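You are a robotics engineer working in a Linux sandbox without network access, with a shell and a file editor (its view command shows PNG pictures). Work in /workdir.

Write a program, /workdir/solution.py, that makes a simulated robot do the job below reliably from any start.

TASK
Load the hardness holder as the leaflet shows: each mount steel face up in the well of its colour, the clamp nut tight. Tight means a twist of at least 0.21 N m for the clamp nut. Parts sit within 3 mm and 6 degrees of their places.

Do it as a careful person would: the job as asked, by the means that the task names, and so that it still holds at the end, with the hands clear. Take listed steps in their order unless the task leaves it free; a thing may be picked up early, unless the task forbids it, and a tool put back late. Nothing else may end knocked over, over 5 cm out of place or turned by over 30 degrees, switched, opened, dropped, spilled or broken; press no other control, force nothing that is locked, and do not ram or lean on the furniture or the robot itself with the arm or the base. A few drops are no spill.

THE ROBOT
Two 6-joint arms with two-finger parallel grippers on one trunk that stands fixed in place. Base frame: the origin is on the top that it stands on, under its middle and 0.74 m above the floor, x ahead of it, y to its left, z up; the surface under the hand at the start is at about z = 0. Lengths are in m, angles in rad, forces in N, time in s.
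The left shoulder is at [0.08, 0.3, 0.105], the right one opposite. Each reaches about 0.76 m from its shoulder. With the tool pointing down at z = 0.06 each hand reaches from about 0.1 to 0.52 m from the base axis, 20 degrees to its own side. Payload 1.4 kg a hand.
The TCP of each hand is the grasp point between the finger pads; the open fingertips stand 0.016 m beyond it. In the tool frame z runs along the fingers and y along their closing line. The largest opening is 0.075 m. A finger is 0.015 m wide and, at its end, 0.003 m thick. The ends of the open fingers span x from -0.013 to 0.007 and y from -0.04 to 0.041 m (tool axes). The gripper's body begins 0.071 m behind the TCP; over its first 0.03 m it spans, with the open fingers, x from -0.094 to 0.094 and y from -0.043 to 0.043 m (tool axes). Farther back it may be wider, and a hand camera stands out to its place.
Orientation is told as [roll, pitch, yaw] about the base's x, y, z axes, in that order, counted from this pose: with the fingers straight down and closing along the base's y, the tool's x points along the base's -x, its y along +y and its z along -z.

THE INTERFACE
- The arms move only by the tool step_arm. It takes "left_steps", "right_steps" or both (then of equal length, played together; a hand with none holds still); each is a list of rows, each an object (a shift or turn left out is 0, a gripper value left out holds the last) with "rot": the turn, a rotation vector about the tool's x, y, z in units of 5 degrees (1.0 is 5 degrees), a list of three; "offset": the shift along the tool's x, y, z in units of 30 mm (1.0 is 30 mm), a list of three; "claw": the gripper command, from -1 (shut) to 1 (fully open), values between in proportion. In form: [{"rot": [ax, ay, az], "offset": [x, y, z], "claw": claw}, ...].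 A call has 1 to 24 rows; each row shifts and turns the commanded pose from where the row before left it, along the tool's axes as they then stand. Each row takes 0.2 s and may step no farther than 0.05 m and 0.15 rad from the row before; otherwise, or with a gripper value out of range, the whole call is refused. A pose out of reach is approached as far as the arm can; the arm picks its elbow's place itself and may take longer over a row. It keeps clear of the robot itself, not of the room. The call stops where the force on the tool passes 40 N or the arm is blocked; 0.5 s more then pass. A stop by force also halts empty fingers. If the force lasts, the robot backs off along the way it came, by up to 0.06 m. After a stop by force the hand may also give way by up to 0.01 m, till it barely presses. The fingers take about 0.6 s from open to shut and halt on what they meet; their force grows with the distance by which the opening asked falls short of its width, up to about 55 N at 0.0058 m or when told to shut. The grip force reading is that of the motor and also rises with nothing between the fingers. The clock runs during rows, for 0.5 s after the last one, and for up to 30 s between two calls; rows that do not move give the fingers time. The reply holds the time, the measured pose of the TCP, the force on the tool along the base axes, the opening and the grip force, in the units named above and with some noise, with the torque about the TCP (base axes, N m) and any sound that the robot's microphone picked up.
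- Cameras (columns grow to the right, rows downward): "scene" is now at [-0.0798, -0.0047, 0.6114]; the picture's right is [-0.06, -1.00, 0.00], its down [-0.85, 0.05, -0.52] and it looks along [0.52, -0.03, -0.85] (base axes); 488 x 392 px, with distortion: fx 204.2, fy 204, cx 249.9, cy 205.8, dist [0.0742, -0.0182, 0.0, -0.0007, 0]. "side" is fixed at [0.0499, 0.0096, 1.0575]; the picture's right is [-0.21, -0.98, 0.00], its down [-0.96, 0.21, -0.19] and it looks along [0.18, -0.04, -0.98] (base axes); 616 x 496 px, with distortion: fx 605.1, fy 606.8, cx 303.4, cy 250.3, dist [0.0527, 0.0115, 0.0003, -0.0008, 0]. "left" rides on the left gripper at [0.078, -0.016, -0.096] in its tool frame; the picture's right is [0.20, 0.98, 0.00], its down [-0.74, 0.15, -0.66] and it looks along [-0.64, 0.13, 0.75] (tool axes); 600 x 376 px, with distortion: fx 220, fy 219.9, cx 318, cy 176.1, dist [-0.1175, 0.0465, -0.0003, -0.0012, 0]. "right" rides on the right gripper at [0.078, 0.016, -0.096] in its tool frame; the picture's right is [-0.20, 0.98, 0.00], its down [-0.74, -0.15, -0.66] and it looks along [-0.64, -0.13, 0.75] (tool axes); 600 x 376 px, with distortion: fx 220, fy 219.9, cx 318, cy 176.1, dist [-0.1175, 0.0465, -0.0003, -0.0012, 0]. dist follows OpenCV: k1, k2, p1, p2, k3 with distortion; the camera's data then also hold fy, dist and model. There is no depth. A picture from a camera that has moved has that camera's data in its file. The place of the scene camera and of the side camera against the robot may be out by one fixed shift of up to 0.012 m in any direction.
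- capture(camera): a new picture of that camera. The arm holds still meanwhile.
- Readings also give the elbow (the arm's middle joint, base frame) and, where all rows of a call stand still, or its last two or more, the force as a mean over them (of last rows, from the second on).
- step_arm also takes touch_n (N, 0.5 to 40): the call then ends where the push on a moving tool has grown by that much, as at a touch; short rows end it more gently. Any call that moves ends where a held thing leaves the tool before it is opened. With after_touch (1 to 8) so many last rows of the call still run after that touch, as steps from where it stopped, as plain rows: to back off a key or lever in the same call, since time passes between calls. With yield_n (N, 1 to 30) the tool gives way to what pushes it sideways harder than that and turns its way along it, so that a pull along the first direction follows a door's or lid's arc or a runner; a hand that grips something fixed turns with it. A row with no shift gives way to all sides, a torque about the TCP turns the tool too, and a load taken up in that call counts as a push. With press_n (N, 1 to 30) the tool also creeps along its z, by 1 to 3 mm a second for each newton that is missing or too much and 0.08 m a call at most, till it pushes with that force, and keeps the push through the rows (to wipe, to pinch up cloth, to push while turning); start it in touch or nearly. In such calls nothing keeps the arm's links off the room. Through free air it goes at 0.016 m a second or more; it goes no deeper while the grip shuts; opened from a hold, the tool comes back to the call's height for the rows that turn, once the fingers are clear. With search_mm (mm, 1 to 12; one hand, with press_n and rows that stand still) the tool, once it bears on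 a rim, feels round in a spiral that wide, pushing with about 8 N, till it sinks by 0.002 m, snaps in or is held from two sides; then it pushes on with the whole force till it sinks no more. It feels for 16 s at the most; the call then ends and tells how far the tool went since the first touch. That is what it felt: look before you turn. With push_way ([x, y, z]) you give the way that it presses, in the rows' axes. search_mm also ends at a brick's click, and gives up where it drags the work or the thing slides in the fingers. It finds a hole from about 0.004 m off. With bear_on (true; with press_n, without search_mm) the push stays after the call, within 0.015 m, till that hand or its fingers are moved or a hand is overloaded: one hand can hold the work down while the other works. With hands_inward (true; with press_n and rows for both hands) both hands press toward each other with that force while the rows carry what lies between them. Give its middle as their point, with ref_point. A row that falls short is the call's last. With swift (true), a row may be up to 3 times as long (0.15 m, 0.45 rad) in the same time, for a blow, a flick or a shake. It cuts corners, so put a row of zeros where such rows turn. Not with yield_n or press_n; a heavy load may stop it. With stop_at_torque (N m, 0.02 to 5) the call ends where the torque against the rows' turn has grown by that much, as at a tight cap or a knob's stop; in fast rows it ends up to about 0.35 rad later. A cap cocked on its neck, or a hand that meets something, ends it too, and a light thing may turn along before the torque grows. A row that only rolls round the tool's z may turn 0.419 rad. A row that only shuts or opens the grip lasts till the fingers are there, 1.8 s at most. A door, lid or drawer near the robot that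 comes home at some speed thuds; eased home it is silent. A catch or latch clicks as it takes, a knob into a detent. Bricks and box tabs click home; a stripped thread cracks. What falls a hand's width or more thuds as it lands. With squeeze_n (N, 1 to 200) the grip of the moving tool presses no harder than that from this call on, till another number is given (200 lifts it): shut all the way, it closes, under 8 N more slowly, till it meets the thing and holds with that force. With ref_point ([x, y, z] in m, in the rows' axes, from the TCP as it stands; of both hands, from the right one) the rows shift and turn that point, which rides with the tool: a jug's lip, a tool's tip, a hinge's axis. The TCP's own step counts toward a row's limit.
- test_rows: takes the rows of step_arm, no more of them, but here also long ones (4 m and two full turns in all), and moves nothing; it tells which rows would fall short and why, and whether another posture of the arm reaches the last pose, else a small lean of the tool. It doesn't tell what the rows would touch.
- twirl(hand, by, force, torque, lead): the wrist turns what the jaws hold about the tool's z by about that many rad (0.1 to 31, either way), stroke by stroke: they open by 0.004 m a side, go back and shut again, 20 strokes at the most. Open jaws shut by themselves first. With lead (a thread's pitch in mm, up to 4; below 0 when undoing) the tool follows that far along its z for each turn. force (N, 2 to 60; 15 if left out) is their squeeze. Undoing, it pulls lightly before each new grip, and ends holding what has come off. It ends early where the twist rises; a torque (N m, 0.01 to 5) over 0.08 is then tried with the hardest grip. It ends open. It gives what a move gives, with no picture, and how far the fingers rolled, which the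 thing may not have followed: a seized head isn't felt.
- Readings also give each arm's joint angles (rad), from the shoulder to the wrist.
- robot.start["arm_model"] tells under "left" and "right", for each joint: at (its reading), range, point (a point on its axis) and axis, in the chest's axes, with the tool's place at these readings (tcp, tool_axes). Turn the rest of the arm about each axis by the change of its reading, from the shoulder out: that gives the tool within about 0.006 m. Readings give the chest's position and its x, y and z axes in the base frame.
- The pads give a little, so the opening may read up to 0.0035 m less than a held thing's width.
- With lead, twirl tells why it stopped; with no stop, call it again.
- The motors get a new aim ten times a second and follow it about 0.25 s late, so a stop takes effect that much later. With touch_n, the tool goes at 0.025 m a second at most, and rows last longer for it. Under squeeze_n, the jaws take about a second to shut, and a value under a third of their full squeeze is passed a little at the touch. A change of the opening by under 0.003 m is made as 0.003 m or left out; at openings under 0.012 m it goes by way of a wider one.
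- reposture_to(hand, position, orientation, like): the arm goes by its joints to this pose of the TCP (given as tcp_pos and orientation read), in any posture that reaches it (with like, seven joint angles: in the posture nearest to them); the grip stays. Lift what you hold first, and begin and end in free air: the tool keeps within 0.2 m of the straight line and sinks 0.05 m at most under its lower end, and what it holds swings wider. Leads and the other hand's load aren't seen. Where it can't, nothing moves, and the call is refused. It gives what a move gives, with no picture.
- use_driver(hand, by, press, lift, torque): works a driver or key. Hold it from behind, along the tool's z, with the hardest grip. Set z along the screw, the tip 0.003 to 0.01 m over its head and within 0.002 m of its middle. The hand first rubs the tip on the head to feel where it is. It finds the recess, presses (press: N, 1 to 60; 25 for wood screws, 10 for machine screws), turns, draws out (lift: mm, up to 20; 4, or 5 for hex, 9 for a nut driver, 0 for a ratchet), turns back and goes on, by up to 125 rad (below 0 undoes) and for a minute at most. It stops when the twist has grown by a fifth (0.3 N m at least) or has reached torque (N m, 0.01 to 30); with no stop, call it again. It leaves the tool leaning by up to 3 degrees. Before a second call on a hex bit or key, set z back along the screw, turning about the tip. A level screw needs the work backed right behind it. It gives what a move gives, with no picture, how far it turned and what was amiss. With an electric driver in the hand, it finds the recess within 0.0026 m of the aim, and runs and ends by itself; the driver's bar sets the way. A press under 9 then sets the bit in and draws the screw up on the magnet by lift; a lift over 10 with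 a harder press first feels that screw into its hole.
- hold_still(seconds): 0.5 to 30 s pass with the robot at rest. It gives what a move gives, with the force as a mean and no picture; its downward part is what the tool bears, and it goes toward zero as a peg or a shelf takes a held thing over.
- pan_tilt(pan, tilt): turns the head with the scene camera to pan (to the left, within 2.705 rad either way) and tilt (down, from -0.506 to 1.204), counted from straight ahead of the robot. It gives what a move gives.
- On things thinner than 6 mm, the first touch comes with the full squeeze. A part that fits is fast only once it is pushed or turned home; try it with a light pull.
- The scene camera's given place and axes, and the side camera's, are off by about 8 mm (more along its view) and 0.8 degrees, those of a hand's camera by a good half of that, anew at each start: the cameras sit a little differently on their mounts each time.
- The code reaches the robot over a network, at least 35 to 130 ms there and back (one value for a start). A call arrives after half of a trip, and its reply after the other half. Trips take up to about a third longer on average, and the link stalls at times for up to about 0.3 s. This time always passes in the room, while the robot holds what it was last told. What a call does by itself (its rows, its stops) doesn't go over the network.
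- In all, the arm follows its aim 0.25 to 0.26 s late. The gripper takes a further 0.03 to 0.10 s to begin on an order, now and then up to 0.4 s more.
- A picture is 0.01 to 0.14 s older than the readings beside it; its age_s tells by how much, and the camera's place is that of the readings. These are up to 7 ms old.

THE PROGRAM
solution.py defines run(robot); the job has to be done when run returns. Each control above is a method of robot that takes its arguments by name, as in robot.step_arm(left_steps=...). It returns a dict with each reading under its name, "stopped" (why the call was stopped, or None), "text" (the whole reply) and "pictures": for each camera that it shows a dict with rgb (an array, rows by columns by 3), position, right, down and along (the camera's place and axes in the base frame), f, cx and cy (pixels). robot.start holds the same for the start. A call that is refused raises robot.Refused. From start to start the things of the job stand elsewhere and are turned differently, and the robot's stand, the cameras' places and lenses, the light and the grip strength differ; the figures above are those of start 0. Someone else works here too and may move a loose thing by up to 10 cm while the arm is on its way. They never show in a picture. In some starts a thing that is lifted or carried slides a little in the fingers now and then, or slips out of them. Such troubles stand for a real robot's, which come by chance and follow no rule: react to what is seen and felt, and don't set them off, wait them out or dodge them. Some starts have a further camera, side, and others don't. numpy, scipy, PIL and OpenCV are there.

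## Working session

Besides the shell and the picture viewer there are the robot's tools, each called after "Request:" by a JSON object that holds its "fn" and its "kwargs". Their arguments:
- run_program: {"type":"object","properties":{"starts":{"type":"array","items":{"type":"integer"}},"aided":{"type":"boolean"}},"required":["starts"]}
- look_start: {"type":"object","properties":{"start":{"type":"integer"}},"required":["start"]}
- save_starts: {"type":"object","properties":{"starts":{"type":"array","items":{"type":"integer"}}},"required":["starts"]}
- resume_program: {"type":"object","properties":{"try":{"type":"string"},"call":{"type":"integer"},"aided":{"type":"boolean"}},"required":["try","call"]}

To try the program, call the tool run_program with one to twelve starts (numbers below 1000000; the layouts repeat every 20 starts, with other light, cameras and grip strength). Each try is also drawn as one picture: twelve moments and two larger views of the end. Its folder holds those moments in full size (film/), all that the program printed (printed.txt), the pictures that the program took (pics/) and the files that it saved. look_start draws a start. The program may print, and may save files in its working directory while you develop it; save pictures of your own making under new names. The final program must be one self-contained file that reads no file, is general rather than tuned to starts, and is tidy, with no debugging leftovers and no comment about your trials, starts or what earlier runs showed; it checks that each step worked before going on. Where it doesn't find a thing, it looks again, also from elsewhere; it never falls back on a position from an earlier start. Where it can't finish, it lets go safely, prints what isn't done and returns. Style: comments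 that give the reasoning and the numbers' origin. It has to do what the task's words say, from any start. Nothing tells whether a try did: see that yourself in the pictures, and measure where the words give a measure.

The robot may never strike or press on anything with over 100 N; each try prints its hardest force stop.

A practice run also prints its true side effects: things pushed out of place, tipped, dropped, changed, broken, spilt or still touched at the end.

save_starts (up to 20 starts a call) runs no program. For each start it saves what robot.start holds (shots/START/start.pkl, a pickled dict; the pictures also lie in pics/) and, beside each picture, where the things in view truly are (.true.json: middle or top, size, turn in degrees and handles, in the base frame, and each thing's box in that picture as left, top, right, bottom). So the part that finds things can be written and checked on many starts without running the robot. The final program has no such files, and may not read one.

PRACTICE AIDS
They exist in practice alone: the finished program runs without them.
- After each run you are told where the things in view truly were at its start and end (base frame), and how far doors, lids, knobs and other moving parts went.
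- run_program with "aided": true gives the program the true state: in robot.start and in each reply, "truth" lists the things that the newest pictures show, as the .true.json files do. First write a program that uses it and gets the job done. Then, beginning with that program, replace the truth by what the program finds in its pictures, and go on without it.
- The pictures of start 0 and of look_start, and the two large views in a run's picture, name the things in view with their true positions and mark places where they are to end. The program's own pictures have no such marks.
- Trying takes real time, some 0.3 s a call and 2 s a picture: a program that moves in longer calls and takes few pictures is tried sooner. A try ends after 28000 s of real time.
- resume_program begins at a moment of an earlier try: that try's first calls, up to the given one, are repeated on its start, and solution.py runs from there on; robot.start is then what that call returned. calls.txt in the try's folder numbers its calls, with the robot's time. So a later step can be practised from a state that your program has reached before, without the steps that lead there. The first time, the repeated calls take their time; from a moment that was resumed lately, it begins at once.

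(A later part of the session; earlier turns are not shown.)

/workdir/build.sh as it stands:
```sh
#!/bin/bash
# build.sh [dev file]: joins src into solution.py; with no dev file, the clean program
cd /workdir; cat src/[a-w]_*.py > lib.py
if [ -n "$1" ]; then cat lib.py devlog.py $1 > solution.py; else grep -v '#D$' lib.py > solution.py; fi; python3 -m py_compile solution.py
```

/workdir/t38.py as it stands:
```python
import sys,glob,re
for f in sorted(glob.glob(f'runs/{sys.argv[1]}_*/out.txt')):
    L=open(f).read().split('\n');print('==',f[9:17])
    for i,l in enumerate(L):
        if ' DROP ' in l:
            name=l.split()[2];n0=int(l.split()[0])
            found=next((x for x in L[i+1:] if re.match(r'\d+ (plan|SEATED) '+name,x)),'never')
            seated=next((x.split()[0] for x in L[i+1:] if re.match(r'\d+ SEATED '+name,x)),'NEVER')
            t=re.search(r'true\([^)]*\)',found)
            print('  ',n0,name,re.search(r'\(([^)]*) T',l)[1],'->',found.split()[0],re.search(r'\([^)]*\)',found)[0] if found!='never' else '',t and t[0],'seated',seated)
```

```bash
cd /workdir && cat src/c_world.py src/e_track.py
```

```text
# ------------------------------------------------------------------------------------------------
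# The holder, its board and the parts
# ------------------------------------------------------------------------------------------------

# Boxes as (low x, low y, high x, high y, top).
BOARD = (-.0898, -.33, .1595, .33, .010)
PLATE = (-.08, -.085, .08, .085, .030)
# Upright cylinders as (x, y, radius, top): the stud, two empty pin stands and the washer's stand.
STUD = (0., 0., .005, .079)
STANDS = [(.085, .14, .0108, .0205), (.085, .20, .0108, .0205), (-.05, .265, .0108, .018)]
WELL_CIRCLE, RING_INNER, RING_OUTER = .054, .0162, .0216
PIN_CIRCLE, PIN_HOLE = .066, .0065
FLOOR = .022        # of the wells and of the pins' holes
COVER_SEAT = FLOOR + .020       # the cover lies on the mounts
# The wells' colours (RGB), counter-clockwise from 30 degrees.
COLOURS = {'green': (60, 160, 90), 'blue': (70, 120, 200), 'yellow': (240, 200, 60),
           'white': (240, 240, 240), 'black': (40, 40, 40), 'red': (210, 70, 70)}
WELLS = {name: turn(2, np.radians(30 + 60 * k)) @ [WELL_CIRCLE, 0, PLATE[4]]
         for k, name in enumerate(COLOURS)}
PIN_HOLES = [np.array([x, 0, PLATE[4]]) for x in (PIN_CIRCLE, -PIN_CIRCLE)]
PLATE_GREY = 80
COVER_RADIUS, COVER_PLATE, WINDOW, BORE = .078, .005, .0127, .0056
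# Each kind of part as cylinders on one axis, the widest first: middle, radius and height.
SOLIDS = {'mount': [(0, .015, .020)], 'pin': [(0, .006, .034)], 'washer': [(0, .0146, .004)],
          'cover': [(-.0075, COVER_RADIUS, COVER_PLATE), (0, .018, .020)],
          'nut': [(.0025, .0175, .011), (0, .011, .016)]}
BRIGHT_RINGS = [name for name in COLOURS if name != 'black']


def fixture_edges(eye):
    """The edges of holder and board that stand out cleanly when seen from this place."""
    edges = []
    for name in BRIGHT_RINGS:
        step = np.subtract(COLOURS[name], PLATE_GREY)
        edges += [circle(WELLS[name], RING_OUTER, 40, -step),
                  circle(WELLS[name], RING_INNER, 28, step)]
    # Only edges that fall away from the camera: at the others a side face and its shadow blur
    # together. The board is grey and the table is brown, hence a step from blue to red.
    for (x0, y0, x1, y1, top), step, spacing in ((PLATE, ANY, .006), (BOARD, (1, 0, -1), .007)):
        corners = np.array([[x1, y1, top], [x0, y1, top], [x0, y0, top], [x1, y0, top]])
        for a, b in zip(corners, np.roll(corners, -1, 0)):
            if unit(np.cross(b - a, UP)) @ (eye - a) < -.005:
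                edges.append(line(a, b, int(np.linalg.norm(b - a) / spacing), step))
    for x, y, radius, top in STANDS[:2]:
        away = np.arctan2(y - eye[1], x - eye[0])
        edges.append(arc([x, y, top], radius, away + np.linspace(-1.3, 1.3, 10), (-1, -1, -1)))
    return np.vstack(edges)


def inside(box, xy, margin=0.):
    return ((xy[..., :2] > np.subtract(box[:2], margin))
            & (xy[..., :2] < np.add(box[2:4], margin))).all(-1)


def ground(xy):
    """Height of the plate, the board or the table at these places."""
    return np.where(inside(PLATE, xy), PLATE[4], np.where(inside(BOARD, xy), BOARD[4], 0.))


def behind_cylinder(eye, points, centre, axis, radius, height):
    """Which points a cylinder hides from the eye."""
    start, rays = eye - centre, points - eye
    rise = rays @ axis
    caps = (np.array([[-.5], [.5]]) * height - start @ axis) / np.where(rise == 0, 1e-9, rise)
    enter, leave = np.maximum(caps.min(0), 0), np.minimum(caps.max(0), .995)
    start, rays = start - (start @ axis) * axis, rays - rise[:, None] * axis
    nearest = np.clip(-(rays @ start) / ((rays ** 2).sum(1) + 1e-12), enter, leave)
    return (enter < leave) & (np.linalg.norm(start + nearest[:, None] * rays, axis=1) < radius)


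def behind_plate(eye, points):
    low, high = np.array([*PLATE[:2], 0]), np.array([*PLATE[2:4], PLATE[4] - .001])
    faces = (np.array([low, high])[:, None] - eye) / (points - eye + 1e-12)
    return faces.min(0).max(1) < np.minimum(faces.max(0).min(1), .99)


class Part:
    """A loose part. Its pose (p, R) has p in its middle and z along its axis; None if unknown."""

    def __init__(self, name, kind, colour):
        self.name, self.kind, self.colour, self.solids = name, kind, colour, SOLIDS[kind]
        # The radius by which it is gripped, and its whole height.
        self.radius = self.solids[kind == 'cover'][1]
        self.height = self.solids[-1][2]
        self.p, self.last_seen = None, np.zeros(3)
        self.forget()

    def forget(self):
        if self.p is not None:
            self.last_seen = self.p
        self.p = self.R = None
        self.seated = self.ill_held = False
        self.confirmed = False  # by a second sighting, or by the fingers
        self.cross_sighted = False      # where a single view would only spoil what is known
        self.steel = None       # 'seen' or 'inferred' once z is known to be a mount's steel face
        self.quality, self.doubts = 0., 0   # of the sighting behind the pose; misses since then
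        self.failed = []        # the moves that did not get hold of it where it is now

    def rise(self, R):
        """Height of its middle over its lowest point."""
        cosine = R[..., 2, 2]
        return np.max([radius * np.sqrt(np.maximum(1 - cosine ** 2, 0)) - middle * cosine
                       + height / 2 * np.abs(cosine) for middle, radius, height in self.solids], 0)


class World:
    """What is known of the parts, and the two questions asked of it: hidden? and how clear?"""

    def __init__(self):
        self.mounts = [Part(name + ' mount', 'mount', name) for name in COLOURS]
        self.pins = [Part(name + ' guide pin', 'pin', 'brass') for name in ('first', 'second')]
        self.cover = Part('window cover', 'cover', 'white')
        self.washer = Part('washer', 'washer', 'brass')
        self.nut = Part('clamp nut', 'nut', 'black')
        self.parts = self.mounts + self.pins + [self.cover, self.washer, self.nut]
        self.posts = [STUD] + STANDS
        self.mirages = []       # sightings that came to nothing when looked at from near by

    def missing(self):
        return [part for part in self.parts if part.p is None]

    def loose(self):
        return [part for part in self.parts if not part.seated]

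    def dismiss(self, part, p):
        """What was taken for the part at p was something else."""
        self.mirages.append(((part.kind, part.colour), p))
        part.forget()

    def cylinders(self, but=()):
        """Middle, axis, radius and height of everything round."""
        for x, y, radius, top in self.posts:
            yield np.array([x, y, top / 2]), UP, radius, top
        for part in self.parts:
            if part.p is not None and part not in but:
                for z, radius, height in part.solids:
                    yield part.p + z * part.R[:, 2], part.R[:, 2], radius, height

    def hidden(self, eye, points, but=()):
        hidden = behind_plate(eye, points)
        for centre, axis, radius, height in self.cylinders(but):
            # A point on the cylinder's own rim is not behind it.
            own = np.linalg.norm(np.cross(points - centre, axis), axis=1) - radius
            own = (np.abs(own) < 3e-4) & (np.abs((points - centre) @ axis) < height / 2 + 3e-4)
            hidden |= behind_cylinder(eye, points, centre, axis, radius + .0015, height) & ~own
        return hidden

    def surface(self, xy, but=()):
        """Height of the ground, or of the upright thing that stands on it, at these places."""
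        top = ground(xy)
        for centre, axis, radius, height in self.cylinders(but):
            over = (np.linalg.norm((xy - centre)[..., :2], axis=-1) < radius) & (abs(axis[2]) > .98)
            top = np.maximum(top, over * (centre[2] + height / 2))
        return top

    def drop(self, part):
        """How far a part can be lowered before it meets something."""
        tops = [centre[2] + max(radius * np.hypot(*axis[:2]), height / 2)
                for centre, axis, radius, height in self.cylinders([part])
                if np.linalg.norm((centre - part.p)[:2]) < radius + part.solids[0][1]]
        return part.p[2] - part.rise(part.R) - max([ground(part.p), *tops])

    def clearance(self, points, but=()):
        """Distance of points from the nearest thing, below zero inside it.

        Height counts double: it is held more surely than place, and a touch from above is mild.
        """
        def gap(aside, above):
            return np.where((aside > 0) & (above > 0), np.hypot(aside, 2 * above),
                            np.maximum(aside, 2 * above))

        x, y, z = np.moveaxis(points, -1, 0)
        # The leaflet stands 2 cm or more behind the board and leans back by 27 degrees.
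        clear = np.minimum(2 * z, BOARD[2] + .02 + .5 * z - x)
        for x0, y0, x1, y1, top in (BOARD, PLATE):
            aside = np.maximum(np.maximum(x0 - x, x - x1), np.maximum(y0 - y, y - y1))
            clear = np.minimum(clear, gap(aside, z - top))
        for centre, axis, radius, height in self.cylinders(but):
            offset = points - centre
            along = offset @ axis
            aside = np.sqrt(np.maximum((offset ** 2).sum(-1) - along ** 2, 0)) - radius
            if abs(axis[2]) > .98:
                clear = np.minimum(clear, gap(aside, offset[..., 2] - height / 2))
            else:
                clear = np.minimum(clear, np.maximum(aside, np.abs(along) - height / 2))
        return clear


def over_clutter(points):
    """Height of points over the steep heaps of cloth that may lie 5 cm off the board's ends."""
    beyond = np.abs(points[..., 1]) - BOARD[3] - .045
    return points[..., 2] - np.minimum(6 * beyond, np.where(points[..., 1] > 0, .15, .06))


def behind_clutter(eye, points):
    """Which points such a heap may hide from an eye that looks in over it."""
    dips = [over_clutter(points + share * (eye - points)) < 0 for share in np.arange(.1, 1, .1)]
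    return np.any(dips, 0) & (np.abs(eye[..., 1]) > np.abs(points[..., 1]))


def find_rings(view, low, high, yaws, slack):
    """Look for the five bright rings in their pattern, over the given stretch of the table.

    Each ring may lie up to `slack` grid steps off its place in the pattern. Gives the rings'
    middles, the pattern's turn and a merit from 0 to 1.
    """
    pitch = .002
    points, image = view.plan_view(low, high, PLATE[4], pitch)
    radius = np.hypot(*np.mgrid[-13:14, -13:14]) * pitch
    off = np.abs(radius - (RING_INNER + RING_OUTER) / 2)
    band, beside = off < .0025, (off > .004) & (off < .008)
    ringness = cv2.filter2D(image, -1, (band / band.sum() - beside / beside.sum()))
    ringness *= view.shows(points)[..., None]
    maps = []
    for name in BRIGHT_RINGS:
        # Only the part of the response that has the ring's own colour counts.
        own = ringness @ unit(np.subtract(COLOURS[name], PLATE_GREY))
        own = np.maximum(own - np.sqrt(np.maximum((ringness ** 2).sum(-1) - own ** 2, 0)), 0)
        maps.append((own / (own + 20)).astype(np.float32))
    window = np.ones((2 * slack + 1,) * 2)
    loose = [cv2.dilate(m, window) for m in maps]
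    best = (-1,)
    for yaw in yaws:
        shifts = [np.round((turn(2, yaw) @ WELLS[name])[:2] / pitch).astype(int)
                  for name in BRIGHT_RINGS]
        total = np.mean([np.roll(m, -shift, (0, 1)) for m, shift in zip(loose, shifts)], 0)
        if total.max() > best[0]:
            best = total.max(), yaw, np.add(np.unravel_index(total.argmax(), total.shape), shifts)
    merit, yaw, cells = best
    middles = []
    for m, cell in zip(maps, cells):
        near = (cell + np.argwhere(window) - slack) % m.shape
        middles.append(points[tuple(near[m[tuple(near.T)].argmax()])])
    return np.array(middles), yaw, merit


def locate_holder(picture):
    """The holder's place and turn in the robot's frame from a scene picture, or None."""
    view = View(picture)
    middles, yaw, merit = find_rings(view, (.05, -.5), (.65, .5), np.radians(range(0, 360, 3)), 1)
    if merit < .25:
        return None
    pattern = np.array([WELLS[name] for name in BRIGHT_RINGS])
    origin = (middles - pattern @ turn(2, yaw).T).mean(0)
    edges = fixture_edges(turn(2, -yaw) @ (view.p - origin))

    def pose(z):
        return origin + [.005 * z[0], .005 * z[1], 0], turn(2, yaw + .05 * z[2])

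    return pose(Fit(view, lambda z: moved(edges, *pose(z)), 3, (4, 3, 2, 2)).z)


# ------------------------------------------------------------------------------------------------
# Measuring a part in a picture
# ------------------------------------------------------------------------------------------------

SHIFTS = np.mgrid[-5:6, -5:6, 0:1].reshape(3, -1).T * .0016


def outline(part, eye):
    """The part's visible edges in its own frame, for an eye given in that frame."""
    middle, radius, height = part.solids[0]
    eye, half = eye - middle * UP, height / 2
    bearing, aside = np.arctan2(eye[1], eye[0]), np.hypot(eye[0], eye[1])
    # The side faces the eye within `spread` of its bearing.
    spread = np.arccos(min(radius / max(aside, 1e-6), 1))
    count, spacing = (16, .0015) if part.kind == 'pin' else (28, .0025)
    edges = []
    if part.kind == 'cover':
        top = middle + half
        far = bearing + np.linspace(spread, 2 * np.pi - spread, 70)[1:-1]
        near = bearing + np.linspace(-1.4, 1.4, 10)
        edges = [arc([0, 0, top], COVER_RADIUS, far),
                 arc([0, 0, middle - half], COVER_RADIUS,
                     bearing + spread * np.linspace(-.9, .9, int(spread / .08))),
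                 arc([0, 0, part.height / 2], BORE, near)]
        edges += [arc(well * [1, 1, 0] + top * UP, WINDOW, near) for well in WELLS.values()]
        edges += [circle([x, 0, top], PIN_HOLE, 16) for x in (-PIN_CIRCLE, PIN_CIRCLE)]
        return np.vstack(edges)
    # The rims are chamfered by 0.5 mm, and a smooth side fades 0.25 mm inside its silhouette.
    fade = .00025 * (part.kind in ('mount', 'pin'))
    for end in (1, -1):
        if end * eye[2] > half:
            edges.append(circle([0, 0, end * (half - .0002)], radius - .0001, count))
        else:
            edges.append(arc([0, 0, end * (half - .0002 - fade)], radius - .0001 - fade,
                             bearing + spread * np.linspace(-.9, .9, count // 2)))
    # Seen from along the axis, the sides shrink to nothing.
    sides = int(height * aside / np.linalg.norm(eye) / spacing)
    for angle in (bearing - spread, bearing + spread)[:2 * (sides > 1)]:
        foot = (radius - fade) * np.array([np.cos(angle), np.sin(angle), 0])
        edges.append(line(foot - half * UP, foot + half * UP, sides, ends=(.12, .88)))
    return moved(np.vstack(edges), middle * UP, np.eye(3))


def refit(view, world, part, pose, shifts, turns, reaches=(4, 3, 2, 2)):
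    """Fit the part near a pose. It may move by about these shifts (m) and turns (rad)."""
    p, R = pose
    shifts, turns = np.reshape(shifts, (-1, 3)), np.reshape(turns, (-1, 3))
    edges = outline(part, R.T @ (view.p - p))

    def pose_at(z):
        return p + z[:len(shifts)] @ shifts, rotation(z[len(shifts):] @ turns) @ R

    # So small a move hardly changes what is hidden.
    free = ~world.hidden(view.p, moved(edges, p, R)[:, :3], [part])
    fit = Fit(view, lambda z: moved(edges, *pose_at(z)), len(shifts) + len(turns), reaches,
              lambda points: view.shows(points) & free)
    fit.p, fit.R = pose_at(fit.z)
    return fit


def best_shift(views, part, p, R, shifts=SHIFTS):
    """Try the outline at all these shifts: the best merit (0 to 1) and the place that has it."""
    merit = np.zeros(len(shifts))
    for view in views:
        pixels, normals = view.normals(moved(outline(part, R.T @ (view.p - p)), p, R))
        pixels = pixels + (view.project(p + shifts) - view.project(p))[:, None]
        step = normals * max(1, .001 * view.focal[0] / np.linalg.norm(p - view.p))
        across, along = (np.linalg.norm(view.sample(pixels + way) - view.sample(pixels - way),
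                                        axis=-1) for way in (step, step[:, ::-1] * [-1, 1]))
        seen = view.open_at(pixels)
        merit += ((seen * (across - along) / (across + 20)).sum(1)
                  / np.maximum(seen.sum(1), .5 * len(normals)) / len(views))
    return merit.max(), p + shifts[merit.argmax()] * merit.any()


def facing(view, p, R):
    """The part's axes, turned over if need be so that z is the end that faces the camera."""
    return R if (view.p - p) @ R[:, 2] > 0 else R @ DOWN


def face_marks(view, part, p, R):
    """Read the end face z of a part: is there a mount's steel on it, or a bore?

    The steel is a bolt cut lengthwise: a T, 19 mm long, with a head of 17 by 5 mm and a shank 9 mm
    wide. Gives the shares of the face's colour variance that a T and that a bore explain, and the
    axes turned so that x runs from the T's head to its end. None if the face is not in view.
    """
    grid = np.mgrid[-.0125:.0126:.0005, -.0125:.0126:.0005].reshape(2, -1).T
    grid = grid[np.linalg.norm(grid, axis=1) < .0128]
    points = p + np.c_[grid, np.full(len(grid), part.height / 2)] @ R.T
    seen = view.shows(points)
    if seen.mean() < .7 or unit(view.p - p) @ R[:, 2] < .3:
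        return None
    grid, colours = grid[seen], view.sample(view.project(points[seen])[None])[0]
    colours = colours - colours.mean(0)
    angles = np.radians(np.arange(360))
    along = np.outer(np.cos(angles), grid[:, 0]) + np.outer(np.sin(angles), grid[:, 1])
    across = np.abs(np.outer(np.cos(angles), grid[:, 1]) - np.outer(np.sin(angles), grid[:, 0]))
    depth = np.maximum(np.minimum(.0095 - np.abs(along), .0045 - across),
                       np.minimum(.0025 - np.abs(along + .007), .0085 - across))
    shape = np.tanh(np.vstack([depth, .005 - np.linalg.norm(grid, axis=1)]) / .0008)
    shape = unit(shape - shape.mean(1, keepdims=True))
    # A floor of 2 grey levels keeps the grain of a plain face from counting as a pattern.
    share = ((shape @ colours) ** 2).sum(1) / ((colours ** 2).sum() + 4 * colours.size)
    return share[:-1].max(), share[-1], R @ turn(2, angles[share[:-1].argmax()])


def adopt(view, part, p, R):
    """Take over a measured pose. An outline tells nothing of spin or ends, so these are kept."""
    if part.kind != 'cover' and part.p is not None:
        axis = part.R.T @ R[:, 2]
        R = part.R @ tipped_to(axis if axis[2] > 0 else -axis)
    part.p, part.R = p, R if part.kind == 'mount' or R[2, 2] > -.5 else R @ DOWN
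    marks = face_marks(view, part, p, facing(view, p, R)) if part.kind == 'mount' else None
    # The steel is a mirror: what it reflects can spoil its shape, so only clear readings count.
    if marks and marks[0] > (.6 if part.steel == 'seen' else .4):
        change = rotation_vector(part.R.T @ marks[2])
        # A reading scatters by 2 degrees; one that agrees with those before is averaged in.
        share = .4 if part.steel == 'seen' and np.linalg.norm(change) < .1 else 1
        part.R, part.steel = part.R @ rotation(share * change), 'seen'


def measure_grip(view, arm):
    """Measure how the held part sits in the fingers. False if its outline is not to be found."""
    part, (p, R) = arm.held, arm.pose()

    def fitted(start):
        # The pads fix the part sideways, but it may slide on them and swivel between them.
        return refit(view, arm.world, part, start, np.diag([.001, .0007, .001]) @ R.T,
                     np.diag([.01, .03, .03 * (part.kind == 'cover')]) @ R.T)

    # Along the line of sight a fit is biased by some tenths of a mm. So that this does not add up,
    # every fit starts from the same place in the fingers until the part has plainly moved.
    fit = fitted((part.p if arm.taken_at is None else p + R @ arm.taken_at, part.R))
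    # With under 20 points in view, as of a pin in its hole, a wide search finds false matches.
    if fit.support < .6 + .1 * (part.kind == 'cover') and fit.used >= 20:
        pivot = p + R @ PINCH
        swivels = [rotation(angle * R[:, 1]) for angle in np.arange(-.5, .51, .1)]
        if part.kind == 'cover':        # the pads may have turned its boss from corner to flat
            swivels += [rotation(angle * part.R[:, 2]) for angle in np.arange(-.4, .41, .04)]
        starts = [best_shift([view], part, pivot + swivel @ (part.p - pivot), swivel @ part.R,
                             SHIFTS[:, [0, 2, 1]] @ R.T) + (swivel @ part.R,) for swivel in swivels]
        slid = fitted(max(starts, key=lambda start: start[0])[1:])
        fit = slid if slid.support > max(fit.support + .12, .5) and slid.used >= 20 else fit
    arm.last_fit = fit  #D
    if fit.support < .35:
        return False
    # The glint on a rim feigns up to 3 degrees of swivel, so less than 4 is not believed. The
    # lower end, which is what has to be aimed, is seen directly and stays as fitted.
    if part.kind != 'cover' and fit.R[:, 2] @ part.R[:, 2] > np.cos(.07):
        fit.p, fit.R = fit.p + part.height / 2 * (part.R - fit.R)[:, 2], part.R
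    adopt(view, part, fit.p, fit.R)
    arm.grip = R.T @ (part.p - p), R.T @ part.R
    if arm.taken_at is None or np.linalg.norm(arm.grip[0] - arm.taken_at) > .0013:
        arm.taken_at = arm.grip[0]
    return True
```

```bash
cd /workdir && cat src/f_find.py; cat drop.py; cat devlog.py
```

```text
# ------------------------------------------------------------------------------------------------
# Finding parts
# ------------------------------------------------------------------------------------------------

# Each colour's range of hue (degrees), and the way in log RGB that it differs from board and table.
HUES = {'green': (125, 165), 'blue': (200, 235), 'red': (-12, 12), 'yellow': (41, 62),
        'brass': (29, 58)}
STANDS_OUT = {'green': (-1, 1, 0), 'blue': (-1, 0, 1), 'red': (1, -1, 0), 'yellow': (.5, .5, -1),
              'brass': (.5, .5, -1), 'white': (0, .5, .5), 'black': (-.5, -.5, 0)}
# Where parts can be, as a box: the board and 12 cm around it, but not behind the leaflet's foot.
BENCH = (-.21, -.45, .19, .45)


def has_colour(colours, name):
    """How well (0 to 1) colours have a part's hue, or its want of one. Glare pales them a lot."""
    hsv = cv2.cvtColor(colours.reshape(1, -1, 3), cv2.COLOR_RGB2HSV).reshape(colours.shape)
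    hue, saturation = hsv[..., 0], hsv[..., 1]
    if name not in HUES:
        return np.clip((.36 - saturation) / .1, 0, 1)
    low, high = HUES[name]
    beyond = np.abs(wrap(hue - (low + high) / 2, 360)) - (high - low) / 2
    return np.clip(1 - beyond / 5, 0, 1) * np.clip((saturation - .12) / .1, 0, 1)


def standing_out(colours, name):
    """A level that is higher on a part of this colour than around it."""
    logs = np.log(colours + 8)
    # Shadows are as dark as a black part under glare, but on the table they are brown.
    tint = .4 * np.abs(logs[..., 0] - logs[..., 2]) * (name == 'black')
    return logs @ np.float32(STANDS_OUT[name]) - tint


def blobs(view, part, count=4):
    """Places where a patch of the part's size and colour stands out on most sides."""
    pitch, (_, radius, height) = .002, part.solids[0]
    points, image = view.plan_view(BENCH[:2], BENCH[2:], BOARD[4] + .7 * height, pitch)
    seen = view.shows(points) & (np.linalg.norm(points - view.p, axis=-1) < .42)
    image = cv2.GaussianBlur(image, (0, 0), 1)
    level, own = standing_out(image, part.colour), has_colour(image, part.colour)
    total = sides = 0
    for way in circle([0, 0, 0], 1 / pitch, 16)[:, :2]:
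        inner, outer = (tuple(np.round(way * r).astype(int)) for r in (radius - .004, radius + .008))
        both = np.roll(seen, inner, (0, 1)) & np.roll(seen, outer, (0, 1))
        contrast = np.roll(level, inner, (0, 1)) - np.roll(level, outer, (0, 1))
        total = total + both * np.roll(own, inner, (0, 1)) * np.clip(contrast / .25, -1, 1)
        sides = sides + both
    merit = cv2.GaussianBlur(total / np.maximum(sides, 12), (0, 0), 1.5)
    peaks = (merit == cv2.dilate(merit, np.ones((11, 11)))) & (merit > .35)
    return points[peaks][merit[peaks].argsort()[::-1][:count]]


def resting_poses(view, part, spot, surface):
    """The poses in which the part could rest on the line of sight to a spot, with their odds.

    surface(xy) gives the height of what there is to rest on.
    """
    headings = np.radians(np.arange(0, 360, 20))
    if part.kind == 'cover':
        attitudes = turn(2, np.radians(np.arange(0, 180, 5)))
    else:
        leans = (.3, .5, .8, 1.2, np.pi / 2) if part.kind != 'pin' else (.5, .8, 1.05, 1.3, np.pi / 2)
        attitudes = [np.eye(3)] + [turn(2, heading) @ turn(1, lean) for lean in leans
                                   for heading in headings]
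    stand = STANDS[2]
    p = view.p + (spot - view.p) * (stand[3] + part.height / 2 - view.p[2]) / (spot[2] - view.p[2])
    if part.kind == 'washer' and np.linalg.norm(p[:2] - stand[:2]) < .015:
        yield p, np.eye(3), 1.
        return
    levels = {0, BOARD[4], PLATE[4], FLOOR, *surface(np.linspace(spot, view.p, 40)[:12])}
    for R, level in itertools.product(attitudes, levels):
        p = view.p + (spot - view.p) * (level + part.rise(R) - view.p[2]) / (spot[2] - view.p[2])
        # What is under the part and at its two ends; the place is still unsure by some mm.
        reach = np.hypot(part.radius, part.height / 2) * unit(R[:, 2] * [1, 1, 0])
        under = surface(p + .007 * np.array([[1, 1, 0], [-1, 1, 0], [1, -1, 0], [-1, -1, 0]]))
        if level == FLOOR:
            # A mount that falls into a well may stand, lean or lie in it.
            holes = {'mount': WELLS.values(), 'pin': PIN_HOLES * (R[2, 2] == 1).item()}
            if any(np.linalg.norm((p - hole)[:2]) < .012 for hole in holes.get(part.kind, ())):
                yield p, R, 1. if R[2, 2] == 1 else .9
        elif R[2, 2] == 1:
            if level == under.max():
                yield p, R, 1.
        elif R[2, 2] < .01:
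            if level in under:
                yield p, R, .9
        elif level == surface(p + reach):
            # A part leans only on something: mostly a step, seldom cloth or another part.
            yield p, R, .95 if surface(p - reach) > level else .75


def match(view, world, part, spot, others):
    """The resting pose near a spot whose outline fits this view and the others best, or None."""
    tries = []
    for p, R, odds in resting_poses(view, part, spot, world.surface if others else ground):
        merit, p = best_shift([view, *others], part, p, R)
        tries.append((odds * merit, p, R, odds))
    tries.sort(key=lambda entry: -entry[0])
    fits = []
    for _, p, R, odds in tries[:2] + [entry for entry in tries[2:] if entry[2][2, 2] == 1][:1]:
        leaning = .01 < R[2, 2] < 1
        turns = np.diag([.02, .02, .05] if part.kind == 'cover'
                        else [.1 * leaning, .1 * leaning, .1 * (R[2, 2] < 1)])
        for reaches in ((3, 2), (2, 2)):
            fit = refit(view, world, part, (p, R), np.diag([.002, .002, .0003 + .001 * leaning]),
                        turns[turns.any(1)], reaches)
            p, R = fit.p, fit.R
        checks = [refit(other, world, part, (p, R), .0007 * np.eye(3), [], (2, 2)) for other in others]
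        enough = .5 if others else .7
        fit.score = odds * np.mean([f.support * min(f.in_view / enough, 1) for f in [fit, *checks]])
        fit.sups = [f.support for f in [fit, *checks]]  #D
        fits.append(fit)
    return max(fits, key=lambda fit: fit.score, default=None)


def likeness(view, world, part, p, R):
    """How well (0 to 1) what is seen there suits the part, all round its outline and on its face."""
    middle, radius, height = part.solids[0]
    rims = moved(np.vstack([circle([0, 0, middle + end * height / 2], radius, 40)
                            for end in (1, -1)]), p, R)[:, :3]
    hull = cv2.convexHull(view.project(rims).astype(np.float32), returnPoints=False).ravel()
    hull = rims[np.r_[hull, hull[0]]]
    run = np.r_[0, np.linalg.norm(np.diff(view.project(hull), axis=0), axis=1).cumsum()]
    points = np.stack([np.interp(np.arange(32) / 32 * run[-1], run, c) for c in hull.T], 1)
    # The colours 2 px, or 1.3 mm if that is more, to either side of the silhouette.
    pixels = view.project(points)
    out = unit(np.roll(pixels, -1, 0) - np.roll(pixels, 1, 0))[:, ::-1] * [1, -1]
    step = out * max(2, .0013 * view.focal[0] / np.linalg.norm(p - view.p))
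    inner, outer = view.sample(pixels + np.array([-step, step]))
    seen = view.shows(points) & ~world.hidden(view.p, points, [part])
    contrast = standing_out(inner, part.colour) - standing_out(outer, part.colour)
    suits = (seen * has_colour(inner, part.colour) * np.clip(contrast / .12, 0, 1)).sum() \
        / max(seen.sum(), 20)
    # Black mount and nut, and yellow mount and washer, differ mainly in what is on their faces.
    if part.kind in ('mount', 'washer', 'nut'):
        marks = face_marks(view, part, p, facing(view, p, R))
        lead = (marks[0] - marks[1]) * (1 if part.kind == 'mount' else -1) if marks else 0
        suits *= np.clip(.9 + lead, .4, 1)
    return suits


def sight(view, world, part, spot, others=()):
    """Match the part near a spot and score the result, from 0 to 1. None if nothing fits."""
    fit = match(view, world, part, spot, others)
    if fit:
        fit.shape = fit.score  #D
        fit.score *= np.mean([likeness(seen, world, part, fit.p, fit.R) for seen in [view, *others]])
        fit.view, fit.like = view, (part.kind, part.colour)
    return fit


def track(view, world, part):
    """Measure a part that is known to within some mm. It need not be in full view."""
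    p, R = best_shift([view], part, part.p, part.R)[1], part.R
    upright = abs(R[2, 2]) > .995
    turns = np.diag([0, 0, .03] if upright else [.04 * (abs(R[2, 2]) > .1)] * 2 + [.04])
    # Away from the holder the camera's height is unsure, and the part's size has to tell it.
    shifts = np.diag([.002, .002, .0004 if view.trusted else .002])
    for reaches in ((3, 2), (2, 2)):
        fit = refit(view, world, part, (p, R), shifts, turns[turns.any(1)], reaches)
        p, R = fit.p, fit.R
    return fit.support > .55 and fit.used > 14 and likeness(view, world, part, p, R) > .2 and fit


def in_plain_view(view, world, part):
    """Whether the part could not be missed in this picture, if it is where it is thought to be."""
    _, radius, height = part.solids[0]
    rim = circle(part.p + height / 4 * UP, radius, 12)[:, :3]
    return (np.linalg.norm(part.p - view.p) < .36 and unit(view.p - part.p)[2] > .55
            and (view.shows(rim, 8) & ~world.hidden(view.p, rim, [part])).mean() > .8)


def is_mirage(world, fit):
    return any(like == fit.like and np.linalg.norm(fit.p - p) < .012 for like, p in world.mirages)


def accounted_for(world, fit):
    """Whether a sighting is only another, known part seen again, or was found to be nothing."""
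    beyond = fit.p + .03 * unit(fit.p - fit.view.p)
    for part in world.parts:
        for middle, radius, height in part.solids if part.p is not None else ():
            if behind_cylinder(fit.view.p, beyond[None], part.p + middle * part.R[:, 2],
                               part.R[:, 2], radius + .003, height + .004)[0]:
                return True
    return is_mirage(world, fit)


def assign(world, sightings, least):
    """Give the sightings that score at least so much to the missing parts, the best first."""
    for fit in sorted(sightings, key=lambda fit: -fit.score):
        for part in world.missing():
            if fit.score >= least and fit.like == (part.kind, part.colour) \
                    and not accounted_for(world, fit):
                adopt(fit.view, part, fit.p, fit.R)
                part.quality = 0.


def credit(view, part, fit):
    """How far to believe a sighting. The plate is full of round things in the parts' colours."""
    marks = part.kind == 'mount' and face_marks(view, part, fit.p, facing(view, fit.p, fit.R))
    if not inside(PLATE, fit.p) or (marks and marks[0] > .45):
        return 1
    # An empty well is much like a black part, and its ring somewhat like one of its colour.
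    if min(np.linalg.norm((fit.p - well)[:2]) for well in WELLS.values()) < .012:
        return .4 if part.colour == 'black' else .55
    return .7


def observe(view, world, parts):
    """Measure these parts anew where the picture shows them; forget those that are gone.

    Gives the sightings of whatever parts are then missing. The clear ones are taken at once.
    """
    for part in parts:
        if part.p is None or part.cross_sighted or not in_plain_view(view, world, part):
            continue
        fit = sight(view, world, part, part.p)
        score = fit.score if fit else 0.
        quality = score * (1 if view.trusted else .8) / np.linalg.norm(part.p - view.p)
        if score > .4:
            part.doubts, part.confirmed = 0, True
            if quality > part.quality:
                adopt(view, part, fit.p, fit.R)
                part.quality = quality
        elif score < .25 and not behind_clutter(view.p, part.p):
            # Glare can hide a part from one place, but hardly from two.
            part.doubts += 1
            if part.doubts > 1:
                part.forget()
    sightings = []
    for part in {(part.kind, part.colour): part for part in world.missing()}.values():
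        spots = list(blobs(view, part))
        if part.kind == 'mount' and view.shows(WELLS[part.colour]):
            spots.append(WELLS[part.colour] + .002 * UP)    # there it merges with its ring
        for fit in filter(None, (sight(view, world, part, spot) for spot in spots)):
            fit.score *= credit(view, part, fit)
            sightings.append(fit)
    assign(world, sightings, .7)
    return sightings


def blinded(view, world, part):
    """A copy of a view that is blind to known edges, and to the ring of the part's colour."""
    view = copy.copy(view)
    view.mask = view.mask.copy()
    rims = [(well, radius) for name, well in WELLS.items() for radius in np.linspace(
        RING_INNER, RING_OUTER, 4 if name == part.colour != 'black' else 2)]
    if world.cover.p is not None:
        top = world.cover.p + (COVER_PLATE - world.cover.height / 2) * UP
        rims = rims * (not world.cover.seated) + [
            (top + world.cover.R @ (well * [1, 1, 0]), WINDOW) for well in WELLS.values()]
    rims += [(centre + height / 2 * UP, radius)
             for centre, axis, radius, height in world.cylinders() if abs(axis[2]) > .98]
    for centre, radius in rims:
        pixels = view.project(circle(centre, radius, 48)[:, :3])
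        cv2.polylines(view.mask, [(16 * pixels).astype(np.int32)], True, 1, 2, shift=4)
    return view


def cross_sight(views, world, part):
    """The best sighting of a part on the plate or the cover, or None.

    Both are full of circles that deceive a single view, so all the views have to agree.
    """
    def over_them(p, margin):
        return inside(PLATE, p, margin) or (cover.p is not None and np.linalg.norm(
            (p - cover.p)[:2]) < COVER_RADIUS + margin)

    cover, fits = world.cover, []
    blind = [blinded(view, world, part) for view in views]
    for view, first in zip(views, blind):
        spots = list(blobs(view, part))
        if part.kind == 'mount':
            spots.append(WELLS[part.colour] + .007 * UP)    # there it merges with its ring
        fits += [sight(first, world, part, spot, [other for other in blind if other is not first])
                 for spot in spots if over_them(spot, .045)]
    core = circle([0, 0, 0], .6 * min(part.radius, part.height / 2), 8)[:, :3]
    fits = [fit for fit in fits if fit and over_them(fit.p, .015) and not is_mirage(world, fit)
            and fit.p[2] > world.surface(fit.p + core).max() - .001]
    return max(fits, key=lambda fit: fit.score, default=None)




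# ---- dev: practise recovery by letting parts fall on purpose ----
import hashlib
DROP = dict(mount=.3, pin=.4, cover=.3, washer=.5, nut=.5)
_send = Arm.send
PLANNED = {}
def send(self, rows, gap=None, **options):
    global RNG
    if not PLANNED:
        RNG = np.random.default_rng(int(hashlib.md5(repr(TAP.start['left_tcp_pos']).encode() + repr(TAP.start['right_tcp_pos']).encode()).hexdigest()[:8], 16))
        for p in self.world.parts: PLANNED[p.name] = int(RNG.choice([0, 1, 1, 1, 1, 2, 3, 4])) if RNG.random() < DROP[p.kind] else -1
    part = self.held
    moving = [i for i, r in enumerate(rows) if r]
    if part and gap is None and moving:
        PLANNED[part.name] -= 1
        if PLANNED[part.name] == -1:
            k = moving[int(len(moving) * RNG.uniform(.3, 1))]
            wide = float(2 * (2 * part.radius + .005) / WIDEST - 1)
            rows = [dict(r) for r in rows] + [{} for _ in range(6)]
            for i in range(k, len(rows)): rows[i]['claw'] = wide if i < k + 2 else -1.
            note('DROP', part, 'row %d of %d' % (k, len(moving)))
    return _send(self, rows, gap, **options)
Arm.send = send


# ---- dev logging ----
import pickle, time, traceback, contextlib
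np.set_printoptions(precision=1, suppress=True, linewidth=250)
STOP_BEFORE_NUT = False
class Tap:
    def __init__(s, robot):
        s._r = robot; s.start = robot.start; s.Refused = robot.Refused; s.n = 0; s.log = [('start', robot.start)]; s.truth = robot.start.get('truth'); s.t0 = time.time(); s.clock = 0; s.pics = 0; s.notes = {}; s.states = {}
        s.H = next((np.array(t['centre']) * [1, 1, 0] for t in s.truth or [] if t['name'] == 'holder base'), None)
    def __getattr__(s, name):
        f = getattr(s._r, name)
        def call(**k):
            if time.time() - s.t0 > 6000: raise RuntimeError('dev time limit')
            r = f(**k); s.n += 1; s.pics += name == 'capture'
            c = dict(r); s.truth = r.get('truth') or s.truth; s.clock = r.get('clock', s.clock)
            if r.get('pictures'): c['pictures'] = {a: {x: y for x, y in b.items() if x != 'rgb'} for a, b in r['pictures'].items()}
            s.log.append((name, s.n, k, c)); return r
        return call
    def save(s):
        pickle.dump(s.log, open('log.pkl', 'wb')); pickle.dump(s.notes, open('views.pkl', 'wb')); pickle.dump((s.H, s.states), open('states.pkl', 'wb')); print('calls', s.n, 'clock', s.clock, 'real %.0f' % (time.time() - s.t0))
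NAMES = dict(mount='polished mount', pin='guide pin', cover='window cover', washer='clamp washer', nut='clamp nut')
def true_of(part):
    if not TAP.truth or part.p is None: return ''
    H = TAP.H
    c = [(np.array(t['centre']) - H, t) for t in TAP.truth if t['name'] == NAMES[part.kind]]
    if not c: return ''
    c, t = min(c, key=lambda c: np.linalg.norm(c[0] - part.p))
    return ' true(%d %d %d T%d y%d)' % (*np.round(c * 1e3), t['tilt'], wrap(t['yaw'] + 90, 360))
def note(*items):
    out = []; arm = None
    for x in items:
        if isinstance(x, Part):
            out.append(x.name.split()[0] + (' ?' if x.p is None else ' (%.1f %.1f %.1f T%.0f y%.0f) q%.1f %s' % (*x.p * 1e3, np.degrees(tilt(x.R)), np.degrees(spin(x.R)), x.quality, x.steel or '')) + true_of(x))
        elif isinstance(x, Arm):
            arm = x; out.append('fix %.2f/%d' % (x.view.fit.support, x.view.fit.used))
            if x.held and hasattr(x, 'last_fit'): out.append('sup %.2f grip %s %s gap %.1f F %s' % (x.last_fit.support, x.grip[0] * 1e3, x.grip[1][:2, 2] * 57.3, x.gap * 1e3, x.force))
        elif isinstance(x, Move):
            out.append('none' if x.arm is None else '%s cost %.1f yaw %.0f pitch %.0f %s %s T%.0f' % (x.arm.hand, x.cost, np.degrees(x.yaw), np.degrees(x.pitch), 'FINAL' if x.final else 'relay', x.p * 1e3, np.degrees(tilt(x.R))))
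        elif isinstance(x, tuple): out.append('err %s' % ((arm.pose()[0] - x[0]) @ x[1] * 1e3))
        else: out.append(str(x))
    print(TAP.n, *out)
_look = Arm.look
def look(self):
    self.view = v = _look(self)
    TAP.notes[TAP.n] = dict(n=TAP.n, hand=self.hand, p=v.p, R=v.R, trusted=v.trusted, gap=self.gap, tool=self.pose(), cam=(self.camera_place, self.camera_axes), held=self.held and self.held.name, parts={p.name: (p.p, p.R, p.seated) for p in self.world.parts})
    return v
Arm.look = look
_run = run
def run(robot):
    global TAP
    TAP = Tap(robot); err = None
    with open('out.txt', 'w', buffering=1) as f, contextlib.redirect_stdout(f):
        try: _run(TAP)
        except Exception: err = traceback.format_exc(); print(err)
    if err: print(err[-400:])
    print(''.join(l for l in open('out.txt') if 'Not done' in l or 'Stopped' in l or 'is loaded' in l), end='')
    TAP.save()


def state_of(job):
    def clean(a): return {k: v for k, v in a.__dict__.items() if k not in ('robot', 'world', 'view', 'last_fit', 'reply', 'held')}
    w = job.world
    return dict(parts=[dict(p.__dict__, failed=[]) for p in w.parts], world={k: w.__dict__[k] for k in ('mirages',)},
        arms=[dict(clean(a), held=w.parts.index(a.held) if a.held else None) for a in job.arms], arm=job.arms.index(job.arm) if job.arm else None)
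STATE = None
_set_up, _search, _note = Job.set_up, Job.search, note
def set_up(job):
    global JOB
    JOB = job
    if not STATE: return _set_up(job)
    import base64, zlib
    st = pickle.loads(zlib.decompress(base64.b64decode(STATE))); w = job.world
    TAP.n = st['n']; TAP.H = st['H']
    for p, d in zip(w.parts, st['parts']): p.__dict__.update({k: v for k, v in d.items() if k not in ('solids', 'radius', 'height')})
    w.__dict__.update(st['world'])
    for d in st['arms']:
        a = Arm.__new__(Arm); a.__dict__.update(d); a.robot, a.world, a.reply = job.robot, w, job.robot.start; a.held = None if d['held'] is None else w.parts[d['held']]; job.arms.append(a)
    job.arm = None if st['arm'] is None else job.arms[st['arm']]
def search(job, wanted, whole=False):
    if not (whole and STATE): _search(job, wanted, whole)
def note(*items):
    _note(*items)
    if items[0] in ('SEATED', 'put', 'STATE', '  set down'): TAP.states[TAP.n] = pickle.dumps(state_of(JOB))
Job.set_up, Job.search = set_up, search
```

```bash
cd /workdir && ./build.sh && grep -n "DROP\|plan\|INTERR\|GAVE\|STUCK\|twists\|SEATED\|Stopped\|Not done" runs/021_start115/out.txt | cut -c1-200; python3 t38.py 021
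```

```text
13:37 plan blue (-143.6 -68.2 10.0 T0 y-49) q2.4 seen true(-143 -68 10 T0 y-49) left cost 0.0 yaw 330 pitch 0 FINAL [ 0. 54. 32.] T0
29:65 SEATED blue (0.0 53.8 32.0 T0 y-0) q1.0 seen true(0 54 32 T0 y0)
30:65 plan white (12.7 294.2 20.0 T0 y39) q2.9 seen true(19 296 20 T0 y39) left cost 0.0 yaw 270 pitch 0 FINAL [-46.8 -27.   32. ] T0
49:99 SEATED white (-47.1 -27.1 32.0 T0 y2) q1.0 seen true(-47 -27 32 T0 y1)
50:99 plan black (114.9 181.5 20.0 T0 y-84) q3.5 seen true(115 180 20 T0 y-86) left cost 0.0 yaw 315 pitch 0 FINAL [ -0. -54.  32.] T0
58:110 DROP black (116.6 180.1 49.2 T0 y-84) q1.0 seen true(116 180 50 T0 y-86) row 14 of 18
59:111 INTERRUPTED a part has slipped out of the fingers
77:142 plan black (-10.8 -50.6 40.0 T0 y0) q1.0 inferred true(-17 -57 40 T0 y-6) right cost 2.5 yaw 150 pitch 0 relay [  85. -170.   20.] T0
84:165 plan black (-56.1 -139.8 20.0 T0 y-15) q4.6 inferred true(-56 -139 20 T0 y-21) right cost 2.5 yaw 30 pitch 0 relay [ -55. -200.   20.] T0
94:184 plan black (-19.9 -169.8 20.1 T0 y75) q4.5 inferred true(-20 -169 20 T0 y66) right cost 2.5 yaw 300 pitch 0 relay [ -20. -170.   20.] T0
109:210 SEATED black (-0.1 -54.2 32.0 T0 y0) q1.0 seen true(0 -54 32 T0 y-158)
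110:210 plan green (-147.2 68.7 10.0 T0 y-91) q3.3 seen true(-147 69 10 T0 y-90) left cost 0.0 yaw 314 pitch 0 FINAL [46.8 27.  32. ] T0
119:226 DROP green (43.3 24.1 51.6 T0 y-1) q1.0 seen true(44 25 51 T1 y-1) row 0 of 1
120:227 INTERRUPTED a part has slipped out of the fingers
123:233 plan green (46.9 27.2 40.0 T0 y-0) q2.2 seen true(47 27 32 T0 y-2) left cost 0.0 yaw 45 pitch 0 FINAL [46.8 27.  32. ] T0
141:264 SEATED green (46.9 26.9 32.0 T0 y-0) q1.0 seen true(47 27 32 T0 y-1)
142:264 plan red (136.3 8.1 20.0 T0 y-109) q4.1 seen true(136 8 20 T0 y-109) left cost 0.2 yaw 270 pitch -8 FINAL [ 46.8 -27.   32. ] T0
162:299 SEATED red (46.8 -27.2 32.0 T0 y1) q1.0 seen true(47 -27 32 T0 y0)
163:299 plan yellow (-87.0 343.7 10.0 T0 y-61) q2.4 seen true(-86 345 10 T0 y-61) left cost 2.9 yaw 330 pitch 16 FINAL [-46.8  27.   32. ] T0
169:310 INTERRUPTED a part has slipped out of the fingers
172:316 plan yellow (-85.7 358.9 10.1 T0 y-59) q3.9 seen true(-84 357 10 T0 y-59) left cost 9.1 yaw 285 pitch 40 relay [-20.  190.   23.7] T16
178:327 INTERRUPTED something holds the hand back
179:329 plan yellow (-83.8 355.8 6.6 T0 y-59) q1.0 seen true(-84 357 10 T0 y-59) left cost 8.6 yaw 300 pitch 16 FINAL [-46.8  27.   32. ] T0
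214:397 INTERRUPTED the part does not go in
218:405 plan yellow (17.3 163.2 20.1 T0 y16) q4.6 seen true(17 163 20 T0 y16) left cost 0.0 yaw 225 pitch 0 FINAL [-46.8  27.   32. ] T0
234:432 SEATED yellow (-47.0 27.2 32.0 T0 y0) q1.0 seen true(-47 27 32 T0 y0)
236:438 SEATED green (46.9 27.1 32.0 T0 y-0) q1.0 seen true(47 27 32 T0 y-1)
239:438 SEATED blue (0.1 53.7 31.9 T0 y-0) q1.0 seen true(0 54 32 T0 y0)
242:438 SEATED yellow (-46.8 27.1 32.0 T0 y0) q1.0 seen true(-47 27 32 T0 y0)
245:438 SEATED white (-46.9 -27.3 32.0 T0 y1) q1.0 seen true(-47 -27 32 T0 y1)
249:440 SEATED black (0.1 -54.3 32.0 T0 y-158) q1.0 seen true(0 -54 32 T0 y-158)
252:440 SEATED red (47.0 -27.0 32.0 T0 y1) q1.0 seen true(47 -27 32 T0 y0)
254:440 plan black (0.1 -54.3 32.0 T0 y-158) q1.0 seen true(0 -54 32 T0 y-158) right cost 0.0 yaw 345 pitch 0 FINAL [ -0. -54.  32.] T0
269:469 SEATED black (-0.2 -54.3 32.0 T0 y-0) q1.0 seen true(0 -54 32 T0 y0)
271:475 SEATED green (47.0 26.9 32.0 T0 y-0) q1.0 seen true(47 27 32 T0 y-1)
274:475 SEATED blue (0.2 53.9 32.0 T0 y-0) q1.0 seen true(0 54 32 T0 y0)
277:475 SEATED yellow (-46.8 27.1 32.0 T0 y0) q1.0 seen true(-47 27 32 T0 y0)
280:475 SEATED white (-47.0 -27.4 32.0 T0 y0) q1.0 seen true(-47 -27 32 T0 y1)
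283:475 SEATED black (0.1 -54.3 32.0 T0 y-0) q1.0 seen true(0 -54 32 T0 y0)
286:475 SEATED red (46.9 -27.2 32.0 T0 y0) q1.0 seen true(47 -27 32 T0 y0)
288:475 plan first (118.2 243.5 27.0 T0 y0) q4.9  true(118 243 27 T0 y-67) left cost 0.0 yaw 285 pitch 0 FINAL [66.  0. 39.] T0
312:521 SEATED first (66.3 0.4 38.9 T0 y-75) q1.0  true(66 0 39 T0 y-141)
313:521 plan second (56.1 335.5 17.8 T26 y0) q4.2  true(50 338 17 T0 y-122) left cost 3.0 yaw 308 pitch 8 FINAL [-66.   0.  39.] T0
333:556 SEATED second (-66.1 0.1 39.0 T0 y91) q1.0  true(-66 2 36 T90 y41)
335:561 plan window (52.9 -282.8 19.8 T0 y69) q3.2 inferred true(53 -282 20 T0 y68) right cost 0.2 yaw 339 pitch -8 FINAL [ 0.  0. 52.] T0
353:591 SEATED window (-0.8 0.3 51.9 T0 y-180) q1.0 inferred true(-1 0 52 T0 y-180)
354:591 plan washer (-55.4 262.8 20.0 T0 y0) q2.8  true(-50 265 20 T0 y0) left cost 0.2 yaw 15 pitch 8 FINAL [ 0.  0. 64.] T0
362:605 DROP washer (-50.0 267.7 49.4 T1 y-0) q1.0  true(-50 267 50 T1 y1) row 22 of 28
363:607 INTERRUPTED a part has slipped out of the fingers
370:619 plan washer (14.1 55.1 48.9 T0 y0) q1.0 inferred true(14 55 49 T0 y-156) left cost 2.8 yaw 300 pitch 0 FINAL [ 0.  0. 64.] T0
385:650 SEATED washer (-0.7 0.1 64.1 T0 y-90) q1.0 inferred true(0 1 64 T0 y109)
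386:650 plan clamp (-115.7 -12.1 8.0 T0 y0) q3.2  true(-115 -12 8 T0 y-6) left cost 0.2 yaw 15 pitch -8 FINAL [ 0.  0. 83.] T0
394:663 DROP clamp (-115.3 -11.2 38.8 T0 y0) q1.0  true(-115 -11 39 T0 y-6) row 8 of 15
395:664 INTERRUPTED a part has slipped out of the fingers
402:676 plan clamp (-68.1 -10.7 57.7 T13 y-100) q1.0 inferred true(-68 -12 55 T0 y-46) left cost 0.3 yaw -90 pitch 0 FINAL [ 0.  0. 83.] T0
420:715 SEATED clamp (0.0 0.3 83.0 T0 y-165) q1.0 inferred true(0 0 83 T0 y-110)
443:826   twists [ 0.  0.  2.  3.  7. 10.  7.  5. 12. 13. 14. 20. 19. 21. 25. 23. 27. 27. 27. 35. 35. 37. 38. 41. 44. 47.]
445:829 SEATED clamp (-0.3 0.3 73.9 T0 y-165) q1.0 inferred true(0 0 74 T0 y-134)
== start100
   93 yellow 5.5 126.0 49.2 -> 102 (-27.7 129.7 20.0 T180 y0) true(-28 129 20 T180 y112) seated 189
   442 window 78.0 -207.6 48.1 -> never  None seated NEVER
== start101
   215 blue -133.2 -228.1 3.2 -> 224 (-126.8 -238.4 10.0 T0 y28) true(-122 -237 10 T0 y27) seated 283
   338 second -110.9 324.2 47.5 -> 345 (-136.1 -30.6 6.0 T90 y-2) true(-135 -31 6 T90 y-2) seated 403
   418 window 31.8 -296.8 43.5 -> never  None seated NEVER
== start102
   52 blue -34.9 -277.3 48.0 -> 59 (3.0 42.9 40.0 T0 y0) true(3 43 40 T0 y-2) seated 85
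   218 green -118.3 313.2 45.3 -> 226 (-169.8 384.5 10.0 T0 y-131) true(-170 385 10 T0 y-131) seated NEVER
== start106
   103 red -72.9 -131.2 19.9 -> 110 (-70.5 -130.9 20.0 T0 y84) true(-71 -130 20 T0 y87) seated 149
   259 yellow -53.6 189.9 29.4 -> 263 (-50.3 190.4 20.0 T0 y128) true(-50 190 20 T0 y127) seated 306
   351 first 110.7 -72.2 53.9 -> 358 (105.5 -59.1 27.0 T0 y0) true(106 -58 27 T0 y156) seated NEVER
== start107
   128 red -65.8 -129.0 51.5 -> 135 (53.9 -49.0 40.0 T0 y4) true(54 -49 40 T0 y4) seated 167
   271 green 13.3 128.3 20.2 -> 278 (13.9 129.3 20.0 T0 y34) true(14 130 20 T0 y34) seated 304
   431 washer -49.7 263.9 20.2 -> 438 (-50.1 265.8 20.0 T0 y0) true(-50 266 20 T0 y0) seated 467
== start109
   220 red 47.4 -29.1 46.1 -> 231 (47.4 -28.8 32.0 T0 y11) true(47 -28 32 T0 y11) seated 263
   391 washer -48.6 265.7 52.2 -> 404 (-14.8 226.5 12.0 T0 y0) true(-15 226 12 T0 y-66) seated 431
   459 clamp 130.3 272.9 17.4 -> 466 (126.9 272.6 18.0 T0 y0) true(127 272 18 T0 y46) seated 498
== start110
   140 green 57.6 150.1 45.0 -> 147 (46.9 52.7 45.0 T90 y-48) true(47 53 45 T90 y-48) seated 216
   439 washer -1.2 1.3 86.3 -> 444 (0.2 -0.2 64.0 T0 y0) true(0 -1 64 T0 y-134) seated 444
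   455 clamp -78.6 145.6 46.4 -> 468 (-25.9 58.4 55.0 T0 y0) true(-26 58 55 T0 y36) seated 505
== start113
   48 green 47.2 27.1 47.1 -> 59 (46.7 27.1 32.0 T0 y0) true(47 27 32 T0 y0) seated 102
   370 window 1.1 -0.7 94.8 -> 375 (-0.1 -0.7 52.3 T0 y-0) true(0 0 52 T0 y-180) seated 375
   421 clamp 37.3 249.4 51.4 -> 434 (4.1 52.2 55.3 T0 y0) true(6 52 54 T25 y27) seated NEVER
== start115
   110 black 116.6 180.1 49.2 -> 142 (-10.8 -50.6 40.0 T0 y0) true(-17 -57 40 T0 y-6) seated 210
   226 green 43.3 24.1 51.6 -> 233 (46.9 27.2 40.0 T0 y-0) true(47 27 32 T0 y-2) seated 264
   605 washer -50.0 267.7 49.4 -> 619 (14.1 55.1 48.9 T0 y0) true(14 55 49 T0 y-156) seated 650
   663 clamp -115.3 -11.2 38.8 -> 676 (-68.1 -10.7 57.7 T13 y-100) true(-68 -12 55 T0 y-46) seated 715
== start118
   42 blue -36.7 -233.0 20.0 -> 49 (-30.0 -234.6 20.0 T0 y18) true(-30 -234 20 T0 y18) seated 80
   235 green 134.9 51.8 20.0 -> 242 (134.1 52.4 20.0 T0 y-131) true(134 53 20 T0 y-131) seated 267
```

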